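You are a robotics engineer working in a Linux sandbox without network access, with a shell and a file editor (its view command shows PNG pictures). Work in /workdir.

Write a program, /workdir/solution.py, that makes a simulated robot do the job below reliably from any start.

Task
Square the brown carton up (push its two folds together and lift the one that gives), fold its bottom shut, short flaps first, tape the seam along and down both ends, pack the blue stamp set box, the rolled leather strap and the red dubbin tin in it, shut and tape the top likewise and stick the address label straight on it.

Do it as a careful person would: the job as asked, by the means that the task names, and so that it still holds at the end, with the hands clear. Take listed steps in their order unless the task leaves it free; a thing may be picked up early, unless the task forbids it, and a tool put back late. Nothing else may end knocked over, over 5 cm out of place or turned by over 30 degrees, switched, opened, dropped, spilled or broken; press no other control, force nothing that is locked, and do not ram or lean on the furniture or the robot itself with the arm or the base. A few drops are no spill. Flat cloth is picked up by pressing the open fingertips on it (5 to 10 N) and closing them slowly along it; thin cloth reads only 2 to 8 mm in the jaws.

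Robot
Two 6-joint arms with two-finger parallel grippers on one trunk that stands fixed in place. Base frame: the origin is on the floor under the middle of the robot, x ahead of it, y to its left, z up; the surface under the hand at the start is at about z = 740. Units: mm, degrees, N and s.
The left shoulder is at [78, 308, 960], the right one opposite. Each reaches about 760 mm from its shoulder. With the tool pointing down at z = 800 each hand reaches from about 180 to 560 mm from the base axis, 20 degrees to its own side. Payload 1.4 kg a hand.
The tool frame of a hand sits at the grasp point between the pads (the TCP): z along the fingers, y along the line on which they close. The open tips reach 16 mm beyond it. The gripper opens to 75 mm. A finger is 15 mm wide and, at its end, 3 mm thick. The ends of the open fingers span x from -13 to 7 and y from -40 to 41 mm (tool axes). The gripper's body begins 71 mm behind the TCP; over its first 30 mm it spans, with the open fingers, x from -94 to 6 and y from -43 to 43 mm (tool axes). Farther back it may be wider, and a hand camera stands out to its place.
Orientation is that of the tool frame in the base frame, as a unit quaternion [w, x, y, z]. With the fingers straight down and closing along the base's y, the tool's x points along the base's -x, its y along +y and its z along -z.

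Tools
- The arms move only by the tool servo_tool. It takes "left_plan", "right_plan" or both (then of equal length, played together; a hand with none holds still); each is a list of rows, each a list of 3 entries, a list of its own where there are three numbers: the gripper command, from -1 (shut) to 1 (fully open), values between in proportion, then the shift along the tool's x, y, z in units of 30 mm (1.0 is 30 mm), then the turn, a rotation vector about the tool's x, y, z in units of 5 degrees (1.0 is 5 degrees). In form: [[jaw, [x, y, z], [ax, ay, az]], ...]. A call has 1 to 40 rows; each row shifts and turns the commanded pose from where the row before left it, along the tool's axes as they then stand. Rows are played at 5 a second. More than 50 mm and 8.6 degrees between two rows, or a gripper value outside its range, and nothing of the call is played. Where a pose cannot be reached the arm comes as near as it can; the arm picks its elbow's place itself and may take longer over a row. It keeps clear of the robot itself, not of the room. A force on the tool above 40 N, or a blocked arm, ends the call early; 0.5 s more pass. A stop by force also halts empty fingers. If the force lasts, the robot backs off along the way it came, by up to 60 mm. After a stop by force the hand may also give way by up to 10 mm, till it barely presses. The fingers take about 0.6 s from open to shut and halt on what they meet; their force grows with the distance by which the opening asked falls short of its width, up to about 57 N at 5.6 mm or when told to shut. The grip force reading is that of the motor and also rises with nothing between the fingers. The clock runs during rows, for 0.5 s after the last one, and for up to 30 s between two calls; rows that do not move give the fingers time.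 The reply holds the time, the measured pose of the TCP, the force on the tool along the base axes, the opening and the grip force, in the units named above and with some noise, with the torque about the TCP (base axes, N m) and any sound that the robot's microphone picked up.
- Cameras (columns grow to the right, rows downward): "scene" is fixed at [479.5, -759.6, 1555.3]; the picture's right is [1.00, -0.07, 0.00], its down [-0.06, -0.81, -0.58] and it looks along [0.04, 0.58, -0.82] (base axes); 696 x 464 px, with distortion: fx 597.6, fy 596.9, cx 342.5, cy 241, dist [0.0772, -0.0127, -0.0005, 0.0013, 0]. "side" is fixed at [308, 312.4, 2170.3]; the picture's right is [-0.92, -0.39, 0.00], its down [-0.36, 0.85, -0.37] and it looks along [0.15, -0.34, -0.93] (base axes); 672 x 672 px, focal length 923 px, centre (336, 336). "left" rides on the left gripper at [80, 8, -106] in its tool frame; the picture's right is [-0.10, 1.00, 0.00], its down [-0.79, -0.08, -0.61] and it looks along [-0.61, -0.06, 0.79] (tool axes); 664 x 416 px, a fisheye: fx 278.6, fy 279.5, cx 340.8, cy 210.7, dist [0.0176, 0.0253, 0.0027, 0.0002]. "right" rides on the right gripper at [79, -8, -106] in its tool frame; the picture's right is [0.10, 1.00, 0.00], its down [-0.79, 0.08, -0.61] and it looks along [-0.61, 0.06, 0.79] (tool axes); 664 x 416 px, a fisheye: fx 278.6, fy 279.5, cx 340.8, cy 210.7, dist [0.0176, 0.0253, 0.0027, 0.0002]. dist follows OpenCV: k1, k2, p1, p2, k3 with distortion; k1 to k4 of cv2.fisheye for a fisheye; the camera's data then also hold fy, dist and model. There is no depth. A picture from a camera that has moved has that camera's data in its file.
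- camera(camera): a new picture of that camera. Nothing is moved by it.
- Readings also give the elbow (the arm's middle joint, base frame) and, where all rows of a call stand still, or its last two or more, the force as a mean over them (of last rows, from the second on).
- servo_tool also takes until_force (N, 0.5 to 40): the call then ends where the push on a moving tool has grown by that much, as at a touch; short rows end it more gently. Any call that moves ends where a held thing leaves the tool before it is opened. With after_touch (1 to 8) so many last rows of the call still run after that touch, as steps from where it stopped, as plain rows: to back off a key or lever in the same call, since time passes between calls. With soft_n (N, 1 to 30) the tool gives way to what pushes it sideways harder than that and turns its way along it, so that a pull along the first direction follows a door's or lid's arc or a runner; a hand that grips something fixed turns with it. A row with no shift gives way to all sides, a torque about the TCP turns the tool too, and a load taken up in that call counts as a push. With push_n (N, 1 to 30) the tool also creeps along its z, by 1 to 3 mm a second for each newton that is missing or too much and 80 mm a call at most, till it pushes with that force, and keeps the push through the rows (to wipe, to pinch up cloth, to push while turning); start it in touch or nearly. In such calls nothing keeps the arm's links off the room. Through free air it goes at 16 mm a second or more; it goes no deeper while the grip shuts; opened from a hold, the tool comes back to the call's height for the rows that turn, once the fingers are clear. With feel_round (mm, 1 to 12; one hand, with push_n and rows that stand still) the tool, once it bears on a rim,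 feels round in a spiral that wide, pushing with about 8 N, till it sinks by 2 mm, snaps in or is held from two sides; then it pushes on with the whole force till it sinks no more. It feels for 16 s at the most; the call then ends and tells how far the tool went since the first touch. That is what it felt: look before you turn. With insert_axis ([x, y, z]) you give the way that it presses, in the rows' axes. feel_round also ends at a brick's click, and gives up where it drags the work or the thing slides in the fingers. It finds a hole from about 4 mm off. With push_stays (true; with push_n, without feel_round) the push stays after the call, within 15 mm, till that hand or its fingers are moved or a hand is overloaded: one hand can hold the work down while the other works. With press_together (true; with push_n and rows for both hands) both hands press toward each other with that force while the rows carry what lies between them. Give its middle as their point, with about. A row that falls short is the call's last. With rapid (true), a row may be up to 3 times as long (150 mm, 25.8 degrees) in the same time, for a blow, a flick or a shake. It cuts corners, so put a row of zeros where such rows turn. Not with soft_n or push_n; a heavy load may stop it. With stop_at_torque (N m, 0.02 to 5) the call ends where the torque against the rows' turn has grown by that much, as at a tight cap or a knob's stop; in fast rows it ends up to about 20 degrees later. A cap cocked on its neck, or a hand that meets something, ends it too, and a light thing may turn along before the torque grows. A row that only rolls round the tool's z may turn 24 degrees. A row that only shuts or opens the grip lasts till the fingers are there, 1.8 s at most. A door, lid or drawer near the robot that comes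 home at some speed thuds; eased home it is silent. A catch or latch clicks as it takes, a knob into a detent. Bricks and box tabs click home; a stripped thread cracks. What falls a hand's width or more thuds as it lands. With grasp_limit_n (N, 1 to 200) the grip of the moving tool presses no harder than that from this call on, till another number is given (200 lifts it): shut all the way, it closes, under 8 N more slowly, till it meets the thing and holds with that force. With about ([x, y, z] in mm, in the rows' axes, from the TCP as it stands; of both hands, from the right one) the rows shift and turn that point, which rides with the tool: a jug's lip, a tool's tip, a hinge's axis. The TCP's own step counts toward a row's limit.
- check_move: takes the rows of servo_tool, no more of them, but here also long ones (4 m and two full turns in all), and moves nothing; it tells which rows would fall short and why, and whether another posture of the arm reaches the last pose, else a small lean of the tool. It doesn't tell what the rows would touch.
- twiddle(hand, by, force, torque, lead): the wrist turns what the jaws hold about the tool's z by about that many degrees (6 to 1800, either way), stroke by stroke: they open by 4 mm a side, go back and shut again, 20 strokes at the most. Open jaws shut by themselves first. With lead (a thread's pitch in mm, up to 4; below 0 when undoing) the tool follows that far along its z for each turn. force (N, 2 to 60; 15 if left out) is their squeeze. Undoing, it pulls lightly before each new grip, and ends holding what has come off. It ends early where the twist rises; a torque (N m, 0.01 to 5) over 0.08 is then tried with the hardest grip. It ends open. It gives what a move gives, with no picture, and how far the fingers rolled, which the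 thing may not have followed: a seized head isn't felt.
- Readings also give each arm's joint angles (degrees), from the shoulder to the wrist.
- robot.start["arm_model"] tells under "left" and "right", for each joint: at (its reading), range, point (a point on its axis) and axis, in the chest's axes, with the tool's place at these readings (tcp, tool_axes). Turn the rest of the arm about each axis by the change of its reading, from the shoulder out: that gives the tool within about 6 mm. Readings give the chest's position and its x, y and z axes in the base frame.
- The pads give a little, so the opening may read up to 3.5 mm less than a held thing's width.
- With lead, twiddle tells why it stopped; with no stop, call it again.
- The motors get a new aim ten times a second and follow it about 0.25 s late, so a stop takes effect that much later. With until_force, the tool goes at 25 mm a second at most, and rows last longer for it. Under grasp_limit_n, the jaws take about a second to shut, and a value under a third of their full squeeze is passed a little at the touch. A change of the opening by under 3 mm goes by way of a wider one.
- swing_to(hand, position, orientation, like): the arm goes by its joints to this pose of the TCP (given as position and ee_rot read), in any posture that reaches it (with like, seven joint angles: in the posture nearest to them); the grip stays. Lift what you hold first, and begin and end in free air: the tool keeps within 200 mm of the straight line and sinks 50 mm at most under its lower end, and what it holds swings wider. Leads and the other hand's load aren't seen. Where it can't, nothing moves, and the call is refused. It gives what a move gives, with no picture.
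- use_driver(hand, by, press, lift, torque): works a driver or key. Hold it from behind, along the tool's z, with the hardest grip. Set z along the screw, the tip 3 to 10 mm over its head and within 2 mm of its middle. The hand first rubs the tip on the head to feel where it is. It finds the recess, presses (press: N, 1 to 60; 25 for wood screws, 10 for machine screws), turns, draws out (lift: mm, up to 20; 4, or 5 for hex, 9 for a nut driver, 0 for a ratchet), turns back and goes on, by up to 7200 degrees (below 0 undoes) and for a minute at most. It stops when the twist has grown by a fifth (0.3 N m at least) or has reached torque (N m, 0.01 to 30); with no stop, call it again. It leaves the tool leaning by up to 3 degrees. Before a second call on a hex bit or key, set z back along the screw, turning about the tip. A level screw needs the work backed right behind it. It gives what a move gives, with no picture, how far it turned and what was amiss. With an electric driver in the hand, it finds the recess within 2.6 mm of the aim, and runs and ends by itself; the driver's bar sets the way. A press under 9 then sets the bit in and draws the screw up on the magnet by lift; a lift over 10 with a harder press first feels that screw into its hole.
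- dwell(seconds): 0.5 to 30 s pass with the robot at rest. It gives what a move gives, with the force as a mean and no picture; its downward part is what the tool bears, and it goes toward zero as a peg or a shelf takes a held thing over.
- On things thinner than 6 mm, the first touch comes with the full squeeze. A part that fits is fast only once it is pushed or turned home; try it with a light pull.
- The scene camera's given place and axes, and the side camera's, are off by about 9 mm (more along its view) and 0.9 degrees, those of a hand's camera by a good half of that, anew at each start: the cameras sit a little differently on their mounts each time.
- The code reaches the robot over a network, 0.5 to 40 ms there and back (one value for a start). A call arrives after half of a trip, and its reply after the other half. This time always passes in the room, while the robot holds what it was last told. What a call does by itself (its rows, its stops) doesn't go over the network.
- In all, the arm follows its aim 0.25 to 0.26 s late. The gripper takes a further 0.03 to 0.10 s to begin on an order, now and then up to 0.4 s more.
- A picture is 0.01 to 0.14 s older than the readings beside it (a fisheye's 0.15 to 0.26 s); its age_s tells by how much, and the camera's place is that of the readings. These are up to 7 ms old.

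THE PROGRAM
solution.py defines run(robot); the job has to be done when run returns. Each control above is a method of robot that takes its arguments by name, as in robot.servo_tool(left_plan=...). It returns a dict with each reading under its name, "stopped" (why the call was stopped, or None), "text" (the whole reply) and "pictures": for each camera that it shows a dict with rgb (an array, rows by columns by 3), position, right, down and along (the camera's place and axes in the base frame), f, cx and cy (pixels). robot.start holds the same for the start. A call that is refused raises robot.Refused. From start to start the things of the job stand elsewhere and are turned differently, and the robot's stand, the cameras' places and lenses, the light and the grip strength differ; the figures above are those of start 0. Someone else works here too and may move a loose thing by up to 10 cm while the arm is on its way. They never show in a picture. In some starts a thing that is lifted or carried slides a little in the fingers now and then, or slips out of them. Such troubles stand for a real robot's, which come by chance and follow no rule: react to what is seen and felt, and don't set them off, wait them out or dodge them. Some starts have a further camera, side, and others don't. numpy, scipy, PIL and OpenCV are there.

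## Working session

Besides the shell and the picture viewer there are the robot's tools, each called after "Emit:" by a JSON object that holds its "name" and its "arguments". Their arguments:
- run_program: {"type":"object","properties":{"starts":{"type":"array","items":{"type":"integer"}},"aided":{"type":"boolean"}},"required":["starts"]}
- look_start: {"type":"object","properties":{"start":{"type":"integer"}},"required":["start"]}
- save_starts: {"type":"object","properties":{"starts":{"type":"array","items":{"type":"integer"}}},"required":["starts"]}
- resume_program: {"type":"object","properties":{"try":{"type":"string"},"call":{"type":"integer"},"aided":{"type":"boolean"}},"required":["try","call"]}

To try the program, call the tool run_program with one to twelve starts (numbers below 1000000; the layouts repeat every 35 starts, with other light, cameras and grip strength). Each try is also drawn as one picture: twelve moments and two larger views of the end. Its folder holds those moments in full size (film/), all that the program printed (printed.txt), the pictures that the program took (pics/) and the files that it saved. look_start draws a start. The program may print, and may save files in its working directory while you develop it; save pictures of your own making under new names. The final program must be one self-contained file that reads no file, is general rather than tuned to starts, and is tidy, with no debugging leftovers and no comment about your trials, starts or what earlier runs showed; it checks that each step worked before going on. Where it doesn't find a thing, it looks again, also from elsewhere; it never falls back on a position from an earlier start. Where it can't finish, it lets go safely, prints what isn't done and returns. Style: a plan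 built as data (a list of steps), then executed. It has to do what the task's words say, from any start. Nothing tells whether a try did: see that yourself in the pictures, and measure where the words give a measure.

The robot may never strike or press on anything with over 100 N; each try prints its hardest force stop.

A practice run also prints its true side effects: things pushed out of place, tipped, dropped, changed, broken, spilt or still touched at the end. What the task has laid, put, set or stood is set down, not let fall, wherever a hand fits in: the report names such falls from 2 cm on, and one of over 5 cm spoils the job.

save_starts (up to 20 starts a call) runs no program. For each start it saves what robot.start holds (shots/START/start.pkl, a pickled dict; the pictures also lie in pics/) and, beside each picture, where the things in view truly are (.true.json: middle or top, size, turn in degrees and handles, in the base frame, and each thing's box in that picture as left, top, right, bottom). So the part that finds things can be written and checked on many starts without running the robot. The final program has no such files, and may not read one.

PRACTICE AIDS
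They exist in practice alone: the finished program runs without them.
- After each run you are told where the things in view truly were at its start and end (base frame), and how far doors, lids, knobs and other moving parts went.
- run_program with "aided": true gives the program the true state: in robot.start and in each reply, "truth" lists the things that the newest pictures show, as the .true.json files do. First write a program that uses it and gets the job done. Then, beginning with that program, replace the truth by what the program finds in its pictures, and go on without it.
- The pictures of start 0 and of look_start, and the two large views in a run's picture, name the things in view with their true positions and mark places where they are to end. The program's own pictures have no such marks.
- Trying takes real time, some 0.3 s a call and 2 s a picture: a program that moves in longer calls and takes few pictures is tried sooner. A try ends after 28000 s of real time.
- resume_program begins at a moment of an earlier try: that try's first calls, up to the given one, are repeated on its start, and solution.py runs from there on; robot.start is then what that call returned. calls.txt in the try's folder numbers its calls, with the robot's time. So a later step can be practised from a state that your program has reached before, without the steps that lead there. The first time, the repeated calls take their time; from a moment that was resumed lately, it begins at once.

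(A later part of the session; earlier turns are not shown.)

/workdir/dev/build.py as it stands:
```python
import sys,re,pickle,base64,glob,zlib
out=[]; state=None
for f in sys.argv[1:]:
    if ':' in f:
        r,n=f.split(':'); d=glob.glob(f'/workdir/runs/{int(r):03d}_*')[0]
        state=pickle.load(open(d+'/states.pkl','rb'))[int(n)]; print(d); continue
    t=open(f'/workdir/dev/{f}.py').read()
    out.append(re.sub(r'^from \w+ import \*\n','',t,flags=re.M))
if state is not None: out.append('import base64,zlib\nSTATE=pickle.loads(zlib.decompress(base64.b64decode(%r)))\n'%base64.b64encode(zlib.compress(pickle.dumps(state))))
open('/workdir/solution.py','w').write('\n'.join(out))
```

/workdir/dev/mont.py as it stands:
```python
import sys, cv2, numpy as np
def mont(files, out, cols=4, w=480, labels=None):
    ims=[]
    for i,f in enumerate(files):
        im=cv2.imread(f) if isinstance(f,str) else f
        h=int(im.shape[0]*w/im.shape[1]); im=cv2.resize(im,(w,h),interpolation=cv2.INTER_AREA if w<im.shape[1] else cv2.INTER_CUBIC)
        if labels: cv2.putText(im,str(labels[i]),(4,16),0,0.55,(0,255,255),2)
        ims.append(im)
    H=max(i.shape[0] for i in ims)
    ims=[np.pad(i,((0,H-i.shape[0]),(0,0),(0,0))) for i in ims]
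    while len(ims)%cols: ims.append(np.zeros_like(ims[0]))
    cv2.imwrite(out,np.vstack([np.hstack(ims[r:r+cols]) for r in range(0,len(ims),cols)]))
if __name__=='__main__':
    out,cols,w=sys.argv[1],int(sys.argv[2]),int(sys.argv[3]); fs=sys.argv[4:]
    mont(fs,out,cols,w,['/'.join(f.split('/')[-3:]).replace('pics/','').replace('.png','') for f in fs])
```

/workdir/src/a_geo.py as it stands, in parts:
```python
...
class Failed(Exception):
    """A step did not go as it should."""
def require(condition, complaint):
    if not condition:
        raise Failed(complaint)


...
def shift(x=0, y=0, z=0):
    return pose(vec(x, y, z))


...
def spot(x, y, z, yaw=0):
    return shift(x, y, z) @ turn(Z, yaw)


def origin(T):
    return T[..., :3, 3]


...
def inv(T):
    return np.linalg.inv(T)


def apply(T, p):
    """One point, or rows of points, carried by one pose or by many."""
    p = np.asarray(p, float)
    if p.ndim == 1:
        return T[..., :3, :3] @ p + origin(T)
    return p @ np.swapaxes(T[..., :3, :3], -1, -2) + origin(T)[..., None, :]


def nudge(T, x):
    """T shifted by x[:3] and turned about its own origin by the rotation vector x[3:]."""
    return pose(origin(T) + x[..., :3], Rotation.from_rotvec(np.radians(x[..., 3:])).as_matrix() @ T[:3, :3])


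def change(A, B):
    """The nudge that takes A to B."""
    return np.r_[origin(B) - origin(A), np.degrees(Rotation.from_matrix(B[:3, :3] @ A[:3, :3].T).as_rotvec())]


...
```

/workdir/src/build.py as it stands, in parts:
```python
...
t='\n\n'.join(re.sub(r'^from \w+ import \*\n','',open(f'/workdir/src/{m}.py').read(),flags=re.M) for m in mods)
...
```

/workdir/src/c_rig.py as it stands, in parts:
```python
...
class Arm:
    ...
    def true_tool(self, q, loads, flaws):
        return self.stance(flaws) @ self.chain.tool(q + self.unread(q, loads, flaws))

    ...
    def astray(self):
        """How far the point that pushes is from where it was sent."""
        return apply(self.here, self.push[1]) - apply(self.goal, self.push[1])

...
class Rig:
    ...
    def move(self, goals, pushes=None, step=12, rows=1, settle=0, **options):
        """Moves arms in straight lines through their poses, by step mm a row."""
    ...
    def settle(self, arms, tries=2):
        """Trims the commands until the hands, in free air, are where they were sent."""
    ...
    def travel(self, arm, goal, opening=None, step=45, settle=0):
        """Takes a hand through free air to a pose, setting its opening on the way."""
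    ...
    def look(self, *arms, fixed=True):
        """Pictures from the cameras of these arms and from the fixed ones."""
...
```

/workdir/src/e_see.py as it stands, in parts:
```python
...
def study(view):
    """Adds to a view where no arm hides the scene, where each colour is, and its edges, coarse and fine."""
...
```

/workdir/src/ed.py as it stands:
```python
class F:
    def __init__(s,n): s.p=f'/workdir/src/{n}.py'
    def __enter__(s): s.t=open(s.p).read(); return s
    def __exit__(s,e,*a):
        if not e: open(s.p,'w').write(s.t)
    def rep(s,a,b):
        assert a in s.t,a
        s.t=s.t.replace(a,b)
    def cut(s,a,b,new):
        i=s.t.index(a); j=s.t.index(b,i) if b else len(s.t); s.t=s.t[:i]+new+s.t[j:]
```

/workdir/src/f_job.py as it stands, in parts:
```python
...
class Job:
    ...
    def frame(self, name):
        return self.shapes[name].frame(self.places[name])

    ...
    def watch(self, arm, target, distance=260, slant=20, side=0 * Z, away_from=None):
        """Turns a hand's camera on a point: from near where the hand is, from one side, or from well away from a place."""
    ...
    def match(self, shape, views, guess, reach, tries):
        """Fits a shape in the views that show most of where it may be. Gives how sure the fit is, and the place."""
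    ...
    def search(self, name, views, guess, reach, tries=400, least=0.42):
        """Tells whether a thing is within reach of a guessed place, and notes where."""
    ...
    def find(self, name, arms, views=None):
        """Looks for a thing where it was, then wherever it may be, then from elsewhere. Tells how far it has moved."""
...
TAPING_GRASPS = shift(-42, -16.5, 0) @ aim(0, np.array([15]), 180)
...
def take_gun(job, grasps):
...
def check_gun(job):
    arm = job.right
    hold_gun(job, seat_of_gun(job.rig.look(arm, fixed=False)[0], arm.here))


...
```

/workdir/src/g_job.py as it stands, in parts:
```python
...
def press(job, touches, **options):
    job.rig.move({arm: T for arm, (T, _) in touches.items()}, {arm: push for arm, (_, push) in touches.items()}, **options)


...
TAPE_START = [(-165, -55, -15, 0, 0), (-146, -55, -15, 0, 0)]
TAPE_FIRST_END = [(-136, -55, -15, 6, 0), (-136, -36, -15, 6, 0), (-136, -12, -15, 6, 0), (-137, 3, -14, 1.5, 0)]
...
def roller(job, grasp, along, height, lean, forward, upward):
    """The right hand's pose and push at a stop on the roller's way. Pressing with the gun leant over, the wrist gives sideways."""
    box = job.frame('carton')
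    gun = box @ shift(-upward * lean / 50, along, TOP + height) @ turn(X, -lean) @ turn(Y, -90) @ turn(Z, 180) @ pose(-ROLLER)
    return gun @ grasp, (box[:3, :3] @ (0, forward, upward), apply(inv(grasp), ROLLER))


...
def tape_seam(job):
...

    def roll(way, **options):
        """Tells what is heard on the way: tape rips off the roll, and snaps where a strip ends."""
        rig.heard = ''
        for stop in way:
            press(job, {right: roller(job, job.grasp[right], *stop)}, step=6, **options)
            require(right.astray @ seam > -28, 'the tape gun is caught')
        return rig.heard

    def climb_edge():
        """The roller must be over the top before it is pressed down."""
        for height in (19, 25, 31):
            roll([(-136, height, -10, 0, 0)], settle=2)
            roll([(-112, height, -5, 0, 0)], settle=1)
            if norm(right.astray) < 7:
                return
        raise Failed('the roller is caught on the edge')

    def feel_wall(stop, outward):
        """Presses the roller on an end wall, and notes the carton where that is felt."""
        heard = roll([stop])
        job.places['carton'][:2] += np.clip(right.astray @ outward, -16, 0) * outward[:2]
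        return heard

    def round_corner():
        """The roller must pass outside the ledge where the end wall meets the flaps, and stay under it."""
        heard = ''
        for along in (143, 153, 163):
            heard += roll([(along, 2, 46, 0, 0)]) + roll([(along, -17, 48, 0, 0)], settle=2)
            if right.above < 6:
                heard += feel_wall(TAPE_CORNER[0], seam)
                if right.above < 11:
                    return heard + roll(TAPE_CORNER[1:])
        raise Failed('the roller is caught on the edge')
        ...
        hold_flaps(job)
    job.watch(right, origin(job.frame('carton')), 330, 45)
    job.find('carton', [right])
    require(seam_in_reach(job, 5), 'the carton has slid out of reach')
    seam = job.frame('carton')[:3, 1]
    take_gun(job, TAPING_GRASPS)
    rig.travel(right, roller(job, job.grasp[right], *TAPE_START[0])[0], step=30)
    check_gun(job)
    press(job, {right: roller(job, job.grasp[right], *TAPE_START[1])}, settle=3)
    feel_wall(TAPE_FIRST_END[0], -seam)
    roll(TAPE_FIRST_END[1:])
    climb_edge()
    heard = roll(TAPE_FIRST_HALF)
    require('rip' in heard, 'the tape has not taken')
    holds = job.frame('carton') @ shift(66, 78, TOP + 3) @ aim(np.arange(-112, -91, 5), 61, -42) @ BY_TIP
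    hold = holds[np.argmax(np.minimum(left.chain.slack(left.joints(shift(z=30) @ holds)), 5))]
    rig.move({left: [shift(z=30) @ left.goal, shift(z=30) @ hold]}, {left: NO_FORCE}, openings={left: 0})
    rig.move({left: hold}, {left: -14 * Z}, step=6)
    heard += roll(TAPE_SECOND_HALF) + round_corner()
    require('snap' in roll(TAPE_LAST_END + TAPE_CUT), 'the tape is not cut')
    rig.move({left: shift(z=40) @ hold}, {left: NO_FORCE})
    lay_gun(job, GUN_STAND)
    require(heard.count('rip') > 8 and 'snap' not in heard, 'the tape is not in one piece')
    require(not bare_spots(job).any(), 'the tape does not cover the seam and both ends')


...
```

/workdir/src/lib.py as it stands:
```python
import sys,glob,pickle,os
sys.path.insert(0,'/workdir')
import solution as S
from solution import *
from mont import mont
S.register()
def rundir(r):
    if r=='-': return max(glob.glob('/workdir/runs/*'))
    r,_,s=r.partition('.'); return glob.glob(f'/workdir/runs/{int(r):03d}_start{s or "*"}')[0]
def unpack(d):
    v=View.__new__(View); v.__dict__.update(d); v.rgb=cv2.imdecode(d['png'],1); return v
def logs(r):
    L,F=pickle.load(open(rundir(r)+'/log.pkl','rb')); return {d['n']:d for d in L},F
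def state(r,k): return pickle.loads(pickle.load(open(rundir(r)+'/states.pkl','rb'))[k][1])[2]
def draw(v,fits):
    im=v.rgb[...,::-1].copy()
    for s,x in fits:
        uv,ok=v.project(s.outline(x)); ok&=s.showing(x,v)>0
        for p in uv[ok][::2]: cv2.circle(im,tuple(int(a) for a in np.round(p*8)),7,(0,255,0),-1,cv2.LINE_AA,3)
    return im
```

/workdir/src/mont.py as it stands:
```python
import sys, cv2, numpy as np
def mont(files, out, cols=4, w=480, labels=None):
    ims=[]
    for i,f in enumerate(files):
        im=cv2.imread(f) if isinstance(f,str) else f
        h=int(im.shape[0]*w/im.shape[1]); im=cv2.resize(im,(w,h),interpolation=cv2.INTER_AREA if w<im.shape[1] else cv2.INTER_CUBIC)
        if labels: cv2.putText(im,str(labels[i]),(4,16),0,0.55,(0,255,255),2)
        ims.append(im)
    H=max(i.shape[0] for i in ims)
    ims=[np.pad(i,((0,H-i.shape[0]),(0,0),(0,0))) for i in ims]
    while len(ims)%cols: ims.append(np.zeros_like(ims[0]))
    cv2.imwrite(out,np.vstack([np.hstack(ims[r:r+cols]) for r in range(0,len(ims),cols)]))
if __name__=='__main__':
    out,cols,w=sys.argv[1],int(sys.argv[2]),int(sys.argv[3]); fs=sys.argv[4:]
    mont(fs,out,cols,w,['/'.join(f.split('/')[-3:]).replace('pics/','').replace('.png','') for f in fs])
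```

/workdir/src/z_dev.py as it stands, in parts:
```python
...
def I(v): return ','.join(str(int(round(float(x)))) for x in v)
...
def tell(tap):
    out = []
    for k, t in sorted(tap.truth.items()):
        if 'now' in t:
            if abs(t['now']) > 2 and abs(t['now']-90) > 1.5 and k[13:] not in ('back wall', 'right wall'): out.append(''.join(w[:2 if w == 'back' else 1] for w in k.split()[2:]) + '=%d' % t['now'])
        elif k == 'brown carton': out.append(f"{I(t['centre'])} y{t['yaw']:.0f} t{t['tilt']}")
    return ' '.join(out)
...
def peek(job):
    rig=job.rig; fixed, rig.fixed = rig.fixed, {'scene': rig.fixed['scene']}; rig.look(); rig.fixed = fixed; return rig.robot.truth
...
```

View /workdir/v/a.png

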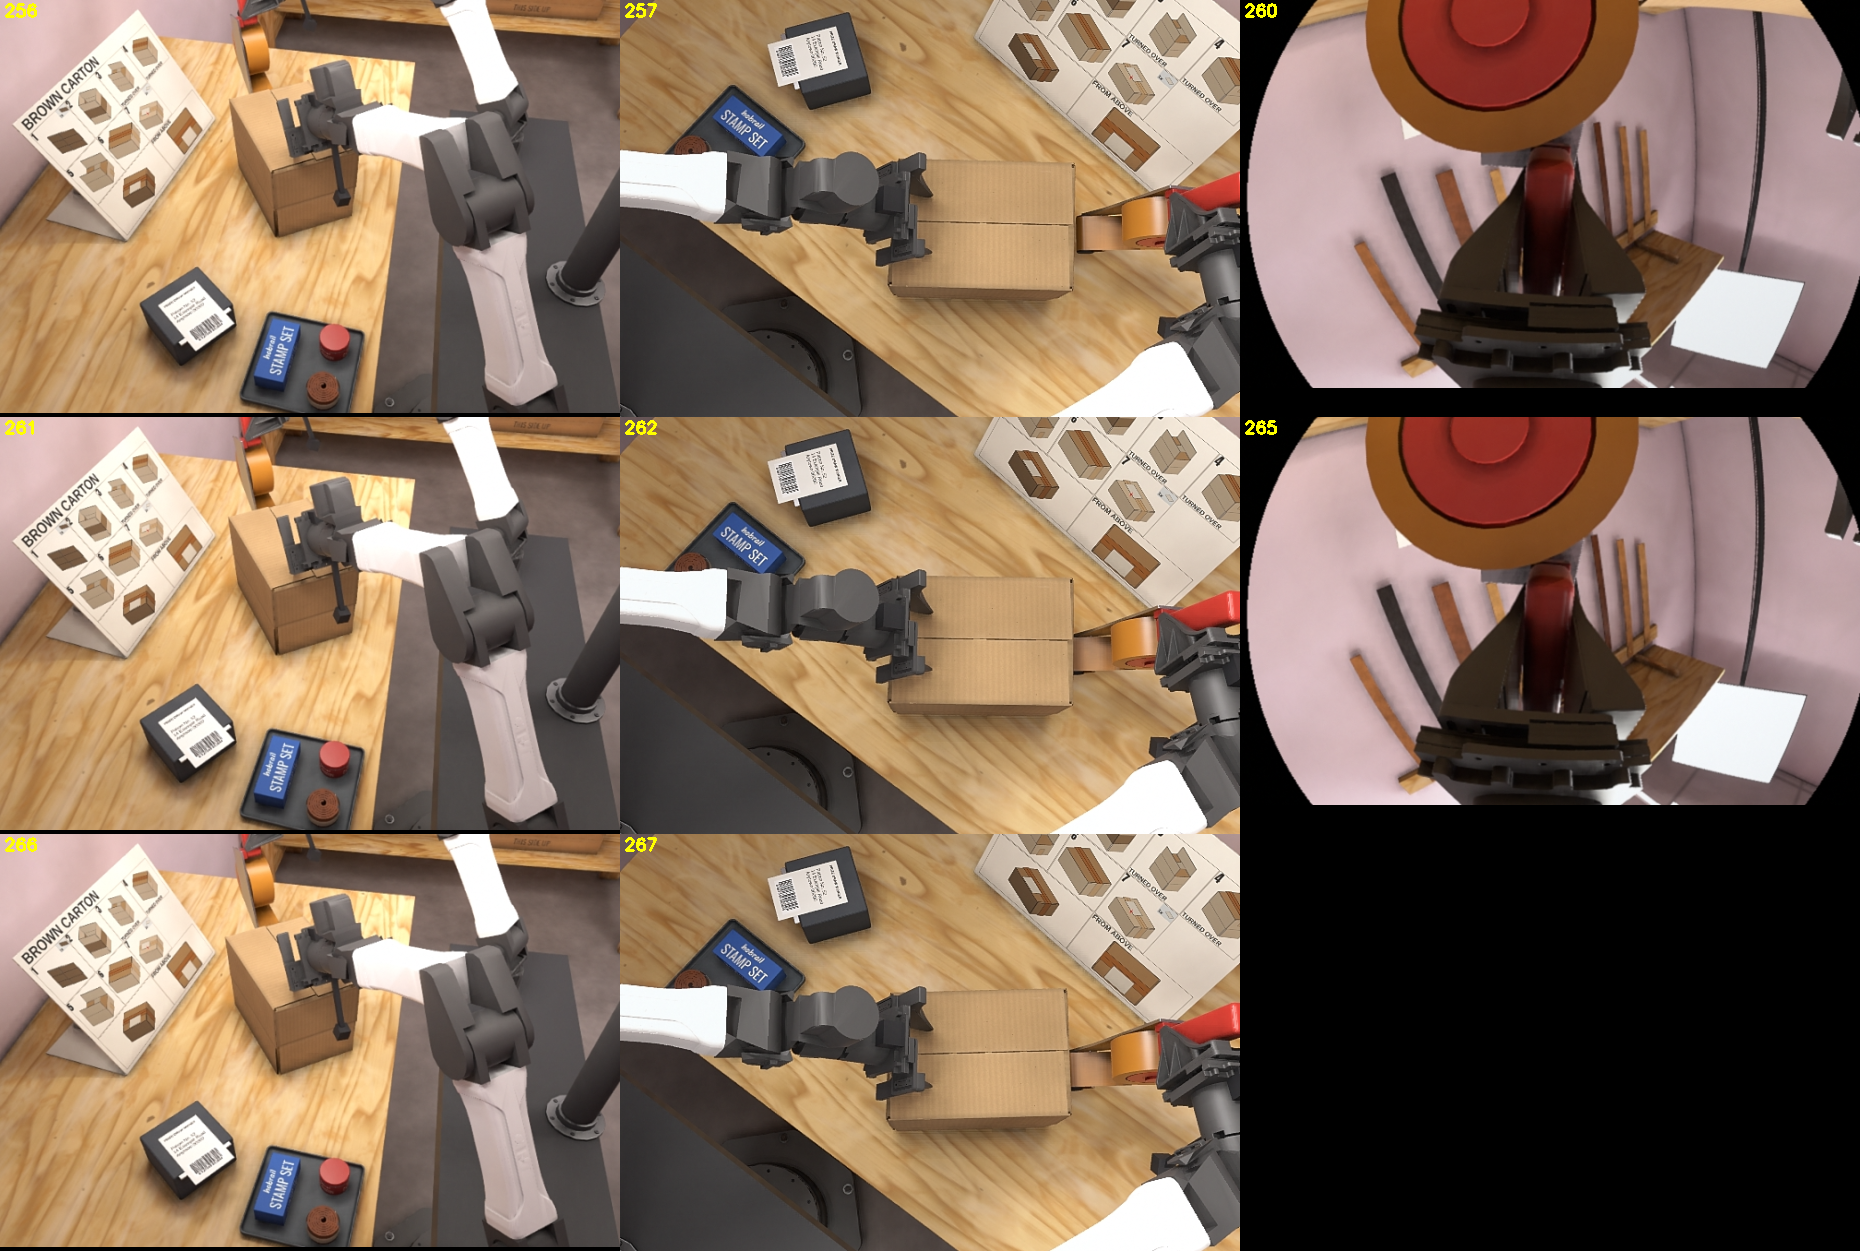

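```bash
cd /workdir && python3 src/build.py retry=1 trace=1-19 && cat > /tmp/b.py <<'E'
import sys; sys.path.insert(0,'/workdir/src')
from lib import *
import glob,re
for d in sorted(glob.glob('/workdir/runs/0[678]*')):
    r=d.split('/')[-1]; st=int(r.split('start')[1]); k=f'{int(r[:3])}.{st}'
    try: L,F=logs(k); job=state(k,1)
    except Exception as e: continue
    arm=job.right; last=None; out=[]
    for line in open(d+'/out.txt'):
        m=re.match(r'  see (\d+) carton (\S+) ev',line)
        if m: last=m
        m=re.match(r'  held (\d+) \[(.*)\]',line)
        if m:
            v=L[int(m[1])]; g=v['truth'].get('red tape gun'); t=L[int(last[1])]['truth']
            if not g or 'brown carton' not in t: continue
            grasp=TAPING_GRASPS[0]@nudge(np.eye(4),np.array(m[2].split(),float))
            G=arm.true_tool(*v['posture'],arm.flaws)@inv(grasp)
            p=np.array(last[2].split(','),float); B=spot(p[0],p[1],0,p[2]); c=t['brown carton']
            sgn=1 if c['centre'][2]>850 else -1
            T=spot(*c['centre'][:2],0,c['yaw']+90)@shift(87*sgn)
            e=apply(inv(B)@T,[(0,-122,0),(0,122,0)])
            a,h=apply(inv(G),g['centre']),apply(inv(G),g['handles'][0])
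            out.append(f"box {I(e[:,0])} gun {I(a)} h {h[2]:.0f} tilt {g['tilt']} => {-a[2]-e[0,0]:.0f}")
    print(k,*out,sep=' | ')
E
python3 /tmp/b.py
```

```text
60.12
60.2
66.17 | box -10,-6 gun 3,1,11 h 12 tilt 90 => -1 | box -15,-7 gun 3,1,11 h 12 tilt 90 => 4 | box -10,-6 gun 3,1,10 h 10 tilt 90 => -0 | box -11,-7 gun 3,0,10 h 8 tilt 90 => 1 | box -8,-8 gun 4,-1,10 h 10 tilt 90 => -1 | box -9,-9 gun 4,1,10 h 14 tilt 90 => -1
66.20 | box -13,-8 gun 2,-1,12 h 13 tilt 90 => 1 | box -11,-11 gun 3,-3,10 h 12 tilt 90 => 0 | box -11,-11 gun 3,-2,11 h 10 tilt 90 => 0 | box -11,-11 gun 2,-3,9 h 11 tilt 90 => 2 | box -9,-9 gun 2,-4,9 h 10 tilt 90 => 0 | box -10,-10 gun 3,-3,11 h 13 tilt 90 => -1
66.32 | box 10,10 gun 1,7,-12 h -14 tilt 91 => 2
66.5 | box -1,-1 gun 5,-4,-2 h -3 tilt 90 => 3 | box 3,-1 gun 3,-4,-3 h -2 tilt 90 => 0 | box 0,0 gun 6,-4,-5 h -6 tilt 90 => 4
72.19 | box 4,4 gun 3,5,-5 h -6 tilt 89 => 0
72.23 | box 2,2 gun 4,9,-1 h 0 tilt 90 => -1 | box 3,3 gun 3,8,-1 h 0 tilt 90 => -2
72.7 | box 8,4 gun 4,5,-6 h -6 tilt 90 => -2 | box 8,4 gun 1,4,-5 h 1 tilt 90 => -3
72.8 | box 3,3 gun 5,-1,-6 h -6 tilt 91 => 4 | box 1,1 gun 3,-1,-4 h -4 tilt 92 => 3
74.19 | box 4,4 gun 3,6,-3 h -4 tilt 90 => -1 | box 2,2 gun 2,4,-4 h -4 tilt 90 => 1 | box 4,4 gun 2,5,-5 h -8 tilt 89 => 1
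74.2 | box 2,-3 gun 1,6,1 h 2 tilt 90 => -3 | box -2,-2 gun 1,4,1 h -3 tilt 89 => 1
74.28
74.9 | box 0,4 gun 2,5,-2 h -2 tilt 91 => 3 | box -1,3 gun 2,5,-1 h 6 tilt 91 => 2
75.28
75.3 | box 2,2 gun 2,6,1 h -1 tilt 90 => -4 | box 3,3 gun 1,5,0 h -1 tilt 90 => -2 | box 3,3 gun 1,4,-2 h -2 tilt 91 => -1 | box 2,2 gun 3,6,2 h 1 tilt 90 => -4 | box 3,3 gun 3,4,-1 h -1 tilt 90 => -2
75.4 | box 1,-3 gun 2,5,3 h 4 tilt 90 => -4 | box 2,-2 gun 1,4,3 h 4 tilt 90 => -5 | box 2,-2 gun 2,3,1 h 6 tilt 91 => -4 | box 3,-2 gun 2,3,1 h 2 tilt 91 => -4 | box 3,-2 gun 3,4,2 h 5 tilt 91 => -5
75.6 | box -1,-1 gun 4,0,2 h 3 tilt 90 => -0 | box -1,-1 gun 3,-2,1 h 1 tilt 90 => 1
77.21 | box -4,-4 gun 2,7,6 h 7 tilt 90 => -2
77.28 | box -4,-4 gun 4,-1,2 h 4 tilt 91 => 1 | box 1,-4 gun 3,-2,0 h -2 tilt 89 => -0 | box 2,-2 gun 3,-2,1 h -0 tilt 89 => -3 | box 1,-3 gun 6,-3,-2 h -14 tilt 95 => 1 | box 1,-3 gun 3,-3,0 h 1 tilt 89 => -1
77.3 | box 2,2 gun 3,7,2 h 2 tilt 90 => -4 | box 0,0 gun 3,5,1 h 1 tilt 89 => -1
77.8 | box 3,3 gun 6,0,-4 h -2 tilt 90 => 1 | box 3,3 gun 5,0,-3 h -1 tilt 90 => -0
87.10 | box 4,-1 gun 2,1,-1 h -3 tilt 90 => -2 | box 1,1 gun 2,1,-1 h -3 tilt 94 => 0
87.11 | box 4,8 gun 1,8,-7 h -7 tilt 90 => 3 | box 3,8 gun 3,8,-6 h -4 tilt 90 => 3
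87.12 | box -1,-5 gun 3,-3,2 h 3 tilt 91 => -1 | box 0,-5 gun -197,34,53 h -40 tilt 85 => -52
87.21 | box -6,-1 gun 0,4,5 h 4 tilt 90 => 1 | box -4,-4 gun 1,4,5 h 3 tilt 90 => -1
```

```bash
cd /workdir/src && cat > _e.py <<'E'
from ed import *
with F('g_job') as f:
    f.rep('''    def round_corner():''','''    def start_strip():
        """The tape takes only if the roller is on the middle of the wall, and the carton may swing away from it."""
        for across in (0, 0, 6, -6):
            job.places['carton'][:2] += across * job.frame('carton')[:2, 0]
            press(job, {right: roller(job, job.grasp[right], *TAPE_START[1])}, settle=3)
            if 'rip' in feel_wall(TAPE_FIRST_END[0], -seam) + roll(TAPE_FIRST_END[1:3]):
                return roll(TAPE_FIRST_END[3:])
            roll([(-160, -12, -15, 0, 0)])
            job.search('carton', [study(v) for v in rig.look(left)], job.places['carton'], (20, 20, 8, 0, 0, 0, 0, 0))
        raise Failed('the tape does not take')

    def round_corner():''')
    f.rep('''    press(job, {right: roller(job, job.grasp[right], *TAPE_START[1])}, settle=3)
    feel_wall(TAPE_FIRST_END[0], -seam)
    roll(TAPE_FIRST_END[1:])
''','''    start_strip()
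''')
E
python3 _e.py; cat > x_tape.py <<'E'
def exp(job):
    job.right.adrift=True; job.rig.fixed.pop('side')
    tape_seam(job)
E
cd ..; python3 src/build.py from=87.12:5 last=5 trace=1-19 exp=tape
```

```text
resume 087_start12 228
```

Emit:
{"name": "resume_program", "arguments": {"try": "087_start12", "call": 228, "aided": true}}

```text
start 12: the program ran to its end; ended at 429 s after 77 calls; force stops 0; side effects: none; picture: runs/095_start12/film.png
truly, at the start (base frame, mm): brown carton middle [434.0, -118.0, 742.0], turned -106.0 degrees; blue stamp set box middle [415.0, 169.0, 762.0], turned -93.0 degrees; brown carton inside top [391.0, -106.0, 828.0], turned -106.0 degrees; rolled leather strap middle [330.0, 217.0, 760.0], turned -93.0 degrees; red dubbin tin middle [325.0, 131.0, 764.0], turned -93.0 degrees; address label middle [559.0, 151.0, 815.0], turned -128.0 degrees; brown carton left bottom flap middle [357.0, -60.0, 749.0], turned to 0.0 degrees (shut 90.0, open 0.0); brown carton front bottom flap middle [344.0, -92.0, 742.0], turned to 0.0 degrees (shut 90.0, open 0.0); brown carton back bottom flap middle [298.0, -256.0, 752.0], turned to 0.0 degrees (shut 90.0, open 0.0); brown carton left wall middle [444.0, -84.0, 749.0], turned to 2.0 degrees (shut 90.0, open 0.0); brown carton back wall middle [389.0, -281.0, 752.0], turned to 178.0 degrees (shut 90.0, open 0.0); brown carton left top flap middle [530.0, -108.0, 749.0], turned to 0.0 degrees (shut 90.0, open 0.0); brown carton front top flap middle [525.0, -143.0, 742.0], turned to 0.0 degrees (shut 90.0, open 0.0); prize tray middle [370.0, 172.0, 746.0], turned -93.0 degrees; brown carton back top flap middle [479.0, -306.0, 752.0], turned to 0.0 degrees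 (shut 90.0, open 0.0); label feeder middle [580.0, 135.0, 777.0], turned -128.0 degrees
truly, at the end (base frame, mm): brown carton middle [425.0, -277.0, 876.0], turned -44.0 degrees; blue stamp set box middle [415.0, 169.0, 762.0], turned -93.0 degrees; brown carton inside top [485.0, -215.0, 921.0], turned -44.0 degrees; rolled leather strap middle [330.0, 217.0, 760.0], turned -93.0 degrees; red dubbin tin middle [325.0, 131.0, 764.0], turned -93.0 degrees; address label middle [559.0, 151.0, 815.0], turned -128.0 degrees; brown carton left bottom flap middle [430.0, -163.0, 923.0], turned to 89.9 degrees (shut 90.0, open 0.0); red tape gun middle [407.0, -564.0, 769.0], turned 42.0 degrees; brown carton back bottom flap middle [520.0, -188.0, 927.0], turned to 90.2 degrees (shut 90.0, open 0.0); brown carton left wall middle [400.0, -132.0, 876.0], turned to 87.9 degrees (shut 90.0, open 0.0); brown carton back wall middle [550.0, -157.0, 876.0], turned to 92.1 degrees (shut 90.0, open 0.0); brown carton front bottom flap middle [455.0, -246.0, 927.0], turned to 90.1 degrees (shut 90.0, open 0.0); brown carton right bottom flap middle [545.0, -271.0, 923.0], turned to 89.9 degrees (shut 90.0, open 0.0); brown carton left top flap middle [400.0, -132.0, 787.0], turned to 0.0 degrees (shut 90.0, open 0.0); brown carton back top flap middle [549.0, -158.0, 783.0], turned to 2.0 degrees (shut 90.0, open 0.0); brown carton right wall middle [575.0, -302.0, 876.0], turned to 87.9 degrees (shut 90.0, open 0.0)
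truly, parts that move: brown carton left bottom flap turns from 90 (shut) to 0 (open) degrees: 0 at the start, 0 to 90 on the way, 89.9 at the end; brown carton front bottom flap turns from 90 (shut) to 0 (open) degrees: 0 at the start, 0 to 90.3 on the way, 90.1 at the end; brown carton back bottom flap turns from 90 (shut) to 0 (open) degrees: 0 at the start, 0 to 90.3 on the way, 90.2 at the end; brown carton left wall turns from 90 (shut) to 0 (open) degrees: 2 at the start, 2 to 87.9 on the way, 87.9 at the end; brown carton back wall turns from 90 (shut) to 0 (open) degrees: 178 at the start, 92.1 to 178 on the way, 92.1 at the end; brown carton left top flap turns from 90 (shut) to 0 (open) degrees: 0 at the start, 0 to 0 on the way, 0 at the end; brown carton front top flap turns from 90 (shut) to 0 (open) degrees: 0 at the start, 0 to 3.4 on the way, 1.1 at the end; brown carton back top flap turns from 90 (shut) to 0 (open) degrees: 0 at the start, 0 to 2 on the way, 2 at the end
```

```bash
cd /workdir; grep -v "settle\|_gun" runs/095_start12/out.txt | cut -c1-250
```

```text
  see 233 carton 481,-243,34,2,93,90,91,92 ev 69  | 404,-289,876 y-55 t90 ftf=3 lw=87
  see 237 tape gun 401,-561,43 ev 82,97 
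  held 248 [-0.1  0.2 -0.1  0.  -0.2  0. ]
    249 press r eR0,0,0 F4,-3,-3 w22/50 
    250 press r eR0,1,-3 F7,-7,-4 w22/50 
    251 press r eR-1,5,-1 F4,-4,-6 w22/50 
    252 press r eR-2,6,1 F1,-3,-5 w22/50 
    253 press r eR2,-1,2 F0,0,-3 w22/50 
  see 256 carton 485,-243,36,2,93,90,91,92 ev 62  | 407,-285,876 y-53 t90 ftf=3 lw=87
    257 press r eR0,-4,-1 F2,-1,-3 w22/50 
    261 press r eR-1,11,2 F7,-6,-4 w22/50 
    262 press r eR-1,7,1 F7,-6,-4 w22/50 
    263 press r eR-1,8,4 F0,-3,-6 w22/50 
    264 press r eR0,5,2 F-4,3,-5 w22/50 
  see 267 carton 486,-234,39,2,93,90,91,92 ev 59  | 411,-280,876 y-50 t90 ftf=2 lw=87
    268 press r eR0,1,0 F0,0,-2 w22/50 
    269 press r eR-1,8,0 F8,-6,-3 w22/50 
    270 press r eR-2,10,0 F7,-5,-6 w22/50 rip
    271 press r eR-1,10,1 F-1,-2,-6 w22/50 
    272 press r eR-1,14,3 F-4,2,-5 w22/50 
    273 press r eR-2,2,-1 F4,-2,-4 w22/51 
    275 press r eR2,-2,0 F4,-2,-2 w22/50 
    277 press r eR-4,-8,-5 F4,-2,0 w22/50 
    278 press r eR-3,-27,-6 F5,-2,0 w22/50 
    279 heard snap, rip
    279 press r eR-1,-10,-1 F3,-1,4 w22/50 rip
    280 press r eR-1,-9,-1 F2,-1,3 w22/50 rip
    281 tape_seam l e-4,0,2,1,-2,0 F-2,1,0 w0/34 
    282 tape_seam l e-6,1,2,0,1,-1 F-3,5,19 w0/34 
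    283 press r eR-5,-8,-2 F2,0,4 w22/50 ripriprip
    284 press r eR-6,-11,-3 F1,-1,4 w22/51 ripriprip
    285 press r eR-9,-13,-3 F1,0,6 w22/50 
    286 press r eR0,-7,3 F0,0,1 w22/51 rip
    287 press r eR2,0,-1 F1,0,-3 w22/50 
    288 press r eR1,2,-1 F1,-1,-3 w22/50 
    289 press r eR2,1,0 F-3,6,-4 w22/50 rip
    290 press r eR0,0,-2 F-4,5,-2 w22/50 
    291 press r eR-1,0,-1 F-5,5,-2 w22/50 rip
    292 heard snap
    292 press r eR2,3,1 F-2,3,-6 w22/50 
    293 press r eR12,7,11 F-4,2,-4 w22/50 
    294 press r eR4,-1,5 F0,0,-6 w22/49 
    295 press r eR6,2,4 F-1,-2,-7 w22/50 
    296 tape_seam l e-2,-3,5,0,-1,0 F0,0,-2 w0/34 
  spy rips 10 1
FAIL 301 Failed('the tape is not in one piece') ['exp:2122', 'tape_seam:1703', 'require:26']
```

```bash
cd /workdir/src && cat > _e.py <<'E'
from ed import *
with F('g_job') as f:
    f.cut("    def roll(way, **options):","    def climb_edge():",'''    def roll(way, settle=0):
        """Rolls on, against the left hand. Tells what is heard: tape rips off the roll, and snaps where a strip ends."""
        rig.heard = ''
        for stop in way:
            press(job, {right: roller(job, job.grasp[right], *stop), left: (left.goal, -15 * Z - 0.85 * stop[3] * seam)}, step=6)
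            rig.settle([right], settle)
            require(right.astray @ seam > -28, 'the tape gun is caught')
        return rig.heard

''')
    f.rep("""            if 'rip' in feel_wall(TAPE_FIRST_END[0], -seam) + roll(TAPE_FIRST_END[1:3]):""","""            if 'rip' in ''.join([feel_wall(stop, -seam) for stop in TAPE_FIRST_END[:3]]):""")
    f.rep("rig.move({left: hold}, {left: -14 * Z}, step=6)","rig.move({left: hold}, {left: -15 * Z}, step=6)")
E
python3 _e.py; cd ..; python3 src/build.py from=87.12:5 last=5 trace=1-19 exp=tape
```

```text
resume 087_start12 228
```

Emit:
{"name": "resume_program", "arguments": {"try": "087_start12", "call": 228, "aided": true}}

```text
start 12: the program ran to its end; ended at 433 s after 72 calls; force stops 0; side effects: none; picture: runs/096_start12/film.png
truly, at the start (base frame, mm): brown carton middle [434.0, -118.0, 742.0], turned -106.0 degrees; blue stamp set box middle [415.0, 169.0, 762.0], turned -93.0 degrees; brown carton inside top [391.0, -106.0, 828.0], turned -106.0 degrees; rolled leather strap middle [330.0, 217.0, 760.0], turned -93.0 degrees; red dubbin tin middle [325.0, 131.0, 764.0], turned -93.0 degrees; address label middle [559.0, 151.0, 815.0], turned -128.0 degrees; brown carton left bottom flap middle [357.0, -60.0, 749.0], turned to 0.0 degrees (shut 90.0, open 0.0); brown carton front bottom flap middle [344.0, -92.0, 742.0], turned to 0.0 degrees (shut 90.0, open 0.0); brown carton back bottom flap middle [298.0, -256.0, 752.0], turned to 0.0 degrees (shut 90.0, open 0.0); brown carton left wall middle [444.0, -84.0, 749.0], turned to 2.0 degrees (shut 90.0, open 0.0); brown carton back wall middle [389.0, -281.0, 752.0], turned to 178.0 degrees (shut 90.0, open 0.0); brown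 carton left top flap middle [530.0, -108.0, 749.0], turned to 0.0 degrees (shut 90.0, open 0.0); brown carton front top flap middle [525.0, -143.0, 742.0], turned to 0.0 degrees (shut 90.0, open 0.0); prize tray middle [370.0, 172.0, 746.0], turned -93.0 degrees; brown carton back top flap middle [479.0, -306.0, 752.0], turned to 0.0 degrees (shut 90.0, open 0.0); label feeder middle [580.0, 135.0, 777.0], turned -128.0 degrees
truly, at the end (base frame, mm): brown carton middle [377.0, -237.0, 876.0], turned -50.0 degrees; blue stamp set box middle [415.0, 169.0, 762.0], turned -93.0 degrees; brown carton inside top [443.0, -181.0, 921.0], turned -50.0 degrees; rolled leather strap middle [330.0, 217.0, 760.0], turned -93.0 degrees; red dubbin tin middle [325.0, 131.0, 764.0], turned -93.0 degrees; address label middle [559.0, 151.0, 815.0], turned -128.0 degrees; brown carton right bottom flap middle [497.0, -242.0, 923.0], turned to 90.0 degrees (shut 90.0, open 0.0); brown carton right wall middle [524.0, -276.0, 876.0], turned to 87.7 degrees (shut 90.0, open 0.0); brown carton front bottom flap middle [409.0, -209.0, 927.0], turned to 90.2 degrees (shut 90.0, open 0.0); brown carton left wall middle [366.0, -91.0, 876.0], turned to 87.7 degrees (shut 90.0, open 0.0); brown carton left bottom flap middle [392.0, -124.0, 923.0], turned to 90.0 degrees (shut 90.0, open 0.0); brown carton back bottom flap middle [480.0, -158.0, 927.0], turned to 90.2 degrees (shut 90.0, open 0.0); brown carton right top flap middle [524.0, -276.0, 787.0], turned to -0.0 degrees (shut 90.0, open 0.0); brown carton left top flap middle [366.0, -91.0, 787.0], turned to 0.0 degrees (shut 90.0, open 0.0); brown carton back wall middle [513.0, -129.0, 876.0], turned to 92.3 degrees (shut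 90.0, open 0.0); brown carton front top flap middle [377.0, -237.0, 783.0], turned to 1.1 degrees (shut 90.0, open 0.0)
truly, parts that move: brown carton left bottom flap turns from 90 (shut) to 0 (open) degrees: 0 at the start, 0 to 90 on the way, 90 at the end; brown carton front bottom flap turns from 90 (shut) to 0 (open) degrees: 0 at the start, 0 to 90.3 on the way, 90.2 at the end; brown carton back bottom flap turns from 90 (shut) to 0 (open) degrees: 0 at the start, 0 to 90.3 on the way, 90.2 at the end; brown carton left wall turns from 90 (shut) to 0 (open) degrees: 2 at the start, 2 to 87.8 on the way, 87.7 at the end; brown carton back wall turns from 90 (shut) to 0 (open) degrees: 178 at the start, 92.2 to 178 on the way, 92.3 at the end; brown carton left top flap turns from 90 (shut) to 0 (open) degrees: 0 at the start, 0 to 0 on the way, 0 at the end; brown carton front top flap turns from 90 (shut) to 0 (open) degrees: 0 at the start, 0 to 3.4 on the way, 1.1 at the end; brown carton back top flap turns from 90 (shut) to 0 (open) degrees: 0 at the start, -1 to 0.5 on the way, 0.5 at the end
```

```bash
cd /workdir; grep -v "settle\|_gun" runs/096_start12/out.txt | cut -c1-250
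```

```text
  see 233 carton 481,-242,34,2,91,90,91,92 ev 69  | 404,-289,876 y-55 t90 ftf=3 lw=87
  see 237 tape gun 402,-561,43 ev 82,97 
  held 248 [-1.1  0.7  0.1  0.  -1.5  0. ]
    249 press r eR0,2,-2 F3,-2,-4 w22/50 
    252 press r eR-1,4,0 F6,-6,-4 w22/50 l e0,-4,2,-1,-2,1 F0,0,12 w74/0 
    253 press r eR-3,8,-1 F3,-6,-6 w22/51 l e0,-4,2,-1,-2,1 F0,-1,12 w74/0 
    254 press r eR-2,11,-1 F2,-5,-7 w22/50 l e0,-4,3,-1,-2,1 F0,0,12 w74/0 
    255 press r eR-2,4,0 F-3,2,-5 w22/50 l e0,-1,2,-1,-2,1 F0,0,16 w74/0 
  see 258 carton 474,-221,36,2,91,90,91,92 ev 64  | 399,-270,876 y-52 t90 lw=87
    259 press r eR0,-2,1 F0,0,-3 w22/50 
    263 press r eR0,10,3 F7,-5,-4 w22/50 l e0,-2,2,-1,-2,1 F0,1,12 w74/0 
    264 press r eR-3,16,2 F4,-4,-5 w22/50 l e1,-2,2,-1,-2,1 F-2,2,13 w74/0 rip
    265 press r eR-3,20,5 F5,-5,-5 w22/50 l e1,-2,2,-1,-2,1 F0,0,12 w74/0 rip
    266 press r eR-2,13,4 F4,-3,-2 w22/50 l e0,-2,2,-1,-2,1 F1,0,16 w74/0 
    267 press r eR1,1,0 F1,0,-6 w22/50 l e-1,1,0,-1,-2,1 F1,-1,15 w74/0 
    268 press r eR0,-1,0 F3,-2,-2 w22/50 l e-1,1,0,-1,-2,1 F0,-1,16 w74/0 
    269 press r eR-1,-3,-1 F2,-2,1 w22/49 l e0,0,1,0,-2,1 F0,1,15 w74/0 rip
    270 press r eR1,-21,-1 F5,-1,3 w22/50 l e0,0,1,0,-2,1 F-1,1,16 w74/0 
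    271 press r eR0,-7,-1 F2,-2,4 w22/50 l e0,0,1,0,-2,1 F0,0,16 w74/0 rip
    272 press r eR0,-6,-1 F3,0,4 w22/50 l e0,0,1,0,-2,1 F-1,0,16 w74/0 rip
    273 tape_seam l e-3,1,1,1,-2,0 F3,-2,0 w0/35 
    274 tape_seam l e-5,1,2,0,0,0 F-4,4,20 w0/36 
    275 press r eR-4,-10,-3 F1,-1,5 w22/50 l e-4,1,2,0,0,0 F-2,3,20 w0/35 ripriprip
    276 press r eR-7,-12,-3 F0,-1,4 w22/50 l e-4,1,2,0,0,0 F-4,4,19 w0/35 ripriprip
    277 press r eR-8,-15,-2 F0,-2,4 w22/50 l e-4,1,2,0,0,0 F-3,3,19 w0/36 rip
    278 press r eR-1,-9,3 F0,0,0 w22/50 l e-4,1,2,0,0,0 F-3,4,19 w0/35 
    279 press r eR2,0,-1 F0,0,-3 w22/50 l e-4,1,2,0,0,0 F-4,4,19 w0/35 
    280 press r eR2,1,-2 F0,0,-3 w22/50 l e-4,1,2,0,0,0 F-3,5,19 w0/35 
    281 press r eR3,1,1 F-5,7,-3 w22/50 l e-4,2,1,0,0,0 F-1,1,20 w0/35 rip
    282 press r eR2,1,-1 F-5,5,-2 w22/50 l e-4,2,0,0,1,0 F-1,2,20 w0/35 rip
    283 press r eR3,0,-1 F-6,5,-2 w22/50 l e-4,2,0,0,1,0 F-1,0,19 w0/36 rip
    284 heard snap
    284 press r eR4,4,2 F-3,4,-5 w22/50 l e-5,0,1,0,1,0 F-1,2,19 w0/36 
    285 press r eR16,5,14 F-2,3,-4 w22/51 l e-5,0,2,0,1,0 F-2,3,19 w0/35 
    286 press r eR5,-1,5 F0,0,-6 w22/50 l e-5,-1,2,0,1,0 F-4,4,18 w0/35 
    287 press r eR8,3,2 F-1,-2,-7 w22/51 l e-5,-1,2,0,1,0 F-4,3,20 w0/35 
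    288 tape_seam l e-3,-1,0,0,-1,0 F0,0,-1 w0/35 
  spy rips 12 0
  see 299 carton 451,-187,40,0,90,91,91,93 ev 71  | 377,-237,876 y-50 t90 lw=87
  spy tape 1,0,0,0,0,1 1,0,0,0,0,1
DONE 5 exp call 300 t=433
```

```bash
cd /workdir && cat > src/x_tape.py <<'E'
def exp(job):
    rig,left,right=job.rig,job.left,job.right
    right.adrift=True
    job.watch(right, origin(job.frame('carton')), 330, 45)
    job.find('carton', [right])
    take_gun(job, TAPING_GRASPS)
    rig.travel(right, roller(job, job.grasp[right], *TAPE_START[0])[0], step=30)
    check_gun(job); B=job.frame('carton')
    def rep(tag):
        r=rig.robot.last; h=r.get('heard'); c=peek(job)['brown carton']; box=spot(*c['centre'][:2],origin(B)[2],c['yaw']+90)@shift(87)
        print(tag,'box',I(change(np.eye(4),inv(B)@box)[[0,1,5]]),'eR',I(right.astray@B[:3,:3]),'FR',I(np.array(r['right_ft_force'])@B[:3,:3]),'eL',I(left.astray@B[:3,:3]),'FL',I(np.array(r['left_ft_force'])@B[:3,:3]),h,tell(rig.robot)[20:])
    rig.move({}, {left:-27*Z}); rep('hold')
    press(job, {right: roller(job, job.grasp[right], *TAPE_START[1])}, settle=3); rep('start')
    for s in [(-136,-55,-15,f,0) for f in (2,4,6,6)]+[(-136,h,-15,6,0) for h in (-49,-43,-36,-28,-20,-12)]+[(-136,-12,-15,f,0) for f in (8,10,12)]:
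        press(job, {right: roller(job, job.grasp[right], *s)}, step=6); rep(s[1::2])
E
python3 src/build.py from=87.12:5 last=5 exp=tape
```

```text
resume 087_start12 228
```

Emit:
{"name": "resume_program", "arguments": {"try": "087_start12", "call": 228, "aided": true}}

```text
start 12: the program ran to its end; ended at 344 s after 27 calls; force stops 0; side effects: prize carton back bottom is still touched; prize carton front bottom is still touched; prize tape gun is still touched; picture: runs/097_start12/film.png
truly, at the start (base frame, mm): brown carton middle [434.0, -118.0, 742.0], turned -106.0 degrees; blue stamp set box middle [415.0, 169.0, 762.0], turned -93.0 degrees; brown carton inside top [391.0, -106.0, 828.0], turned -106.0 degrees; rolled leather strap middle [330.0, 217.0, 760.0], turned -93.0 degrees; red dubbin tin middle [325.0, 131.0, 764.0], turned -93.0 degrees; address label middle [559.0, 151.0, 815.0], turned -128.0 degrees; brown carton left bottom flap middle [357.0, -60.0, 749.0], turned to 0.0 degrees (shut 90.0, open 0.0); brown carton front bottom flap middle [344.0, -92.0, 742.0], turned to 0.0 degrees (shut 90.0, open 0.0); brown carton back bottom flap middle [298.0, -256.0, 752.0], turned to 0.0 degrees (shut 90.0, open 0.0); brown carton left wall middle [444.0, -84.0, 749.0], turned to 2.0 degrees (shut 90.0, open 0.0); brown carton back wall middle [389.0, -281.0, 752.0], turned to 178.0 degrees (shut 90.0, open 0.0); brown carton left top flap middle [530.0, -108.0, 749.0], turned to 0.0 degrees (shut 90.0, open 0.0); brown carton front top flap middle [525.0, -143.0, 742.0], turned to 0.0 degrees (shut 90.0, open 0.0); prize tray middle [370.0, 172.0, 746.0], turned -93.0 degrees; brown carton back top flap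 middle [479.0, -306.0, 752.0], turned to 0.0 degrees (shut 90.0, open 0.0); label feeder middle [580.0, 135.0, 777.0], turned -128.0 degrees
truly, at the end (base frame, mm): brown carton middle [404.0, -288.0, 876.0], turned -55.0 degrees; blue stamp set box middle [415.0, 169.0, 762.0], turned -93.0 degrees; brown carton inside top [475.0, -239.0, 921.0], turned -55.0 degrees; rolled leather strap middle [330.0, 217.0, 760.0], turned -93.0 degrees; red dubbin tin middle [325.0, 131.0, 764.0], turned -93.0 degrees; address label middle [559.0, 151.0, 815.0], turned -128.0 degrees; brown carton left bottom flap middle [431.0, -178.0, 924.0], turned to 89.6 degrees (shut 90.0, open 0.0); red tape gun middle [615.0, -450.0, 986.0], turned 128.0 degrees; brown carton front bottom flap middle [439.0, -264.0, 933.0], turned to 82.3 degrees (shut 90.0, open 0.0); brown carton left wall middle [408.0, -141.0, 876.0], turned to 87.7 degrees (shut 90.0, open 0.0); brown carton back bottom flap middle [515.0, -219.0, 933.0], turned to 82.4 degrees (shut 90.0, open 0.0); brown carton back wall middle [550.0, -195.0, 876.0], turned to 92.3 degrees (shut 90.0, open 0.0); brown carton right bottom flap middle [523.0, -306.0, 924.0], turned to 89.6 degrees (shut 90.0, open 0.0); brown carton left top flap middle [408.0, -141.0, 786.0], turned to 0.0 degrees (shut 90.0, open 0.0); brown carton front top flap middle [406.0, -287.0, 783.0], turned to 3.2 degrees (shut 90.0, open 0.0); brown carton right wall middle [546.0, -342.0, 876.0], turned to 87.7 degrees (shut 90.0, open 0.0)
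truly, parts that move: brown carton left bottom flap turns from 90 (shut) to 0 (open) degrees: 0 at the start, 0 to 90 on the way, 89.6 at the end; brown carton front bottom flap turns from 90 (shut) to 0 (open) degrees: 0 at the start, 0 to 90.3 on the way, 82.3 at the end; brown carton back bottom flap turns from 90 (shut) to 0 (open) degrees: 0 at the start, 0 to 90.3 on the way, 82.4 at the end; brown carton left wall turns from 90 (shut) to 0 (open) degrees: 2 at the start, 2 to 87.7 on the way, 87.7 at the end; brown carton back wall turns from 90 (shut) to 0 (open) degrees: 178 at the start, 92.3 to 178 on the way, 92.3 at the end; brown carton left top flap turns from 90 (shut) to 0 (open) degrees: 0 at the start, 0 to 0 on the way, 0 at the end; brown carton front top flap turns from 90 (shut) to 0 (open) degrees: 0 at the start, 0 to 3.4 on the way, 3.2 at the end; brown carton back top flap turns from 90 (shut) to 0 (open) degrees: 0 at the start, 0 to 0.4 on the way, 0.4 at the end
```

```bash
cd /workdir; cat runs/097_start12/out.txt | cut -c1-250
```

```text
  see 234 carton 483,-244,34,2,91,90,89,93 ev 71  | 404,-288,876 y-55 t90 ftf=3 lw=87
  see 239 tape gun 401,-561,43 ev 85,98 
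  held 247 [-2.8  0.2  0.2  0.  -0.5  0. ]
hold box -3,9,1 eR -1,0,-3 FR 1,-2,-4 eL 2,1,-4 FL 0,-1,27 None 0 ftf=3 lw=87
    250 STOP stopped in row 1 (left hand): the arm was blocked (hand on something outside); the commanded pose is now the measured one
FAIL 250 Failed('the move was stopped: stopped in row 1 (left hand): the arm was blocked (hand on something outside); the commanded pose is now the measured one') ['exp:2133', 'press:1530', 'move:456', 'play2:2076', 'play:410', 'send:434']
```

```bash
cd /workdir && sed -i 's/-27\*Z/-20*Z/' src/x_tape.py && sed -i "s/rep('hold')/rep('hold'); print(I(change(left.reading,left.command)))/" src/x_tape.py && python3 src/build.py from=87.12:5 last=5 exp=tape
```

```text
resume 087_start12 228
```

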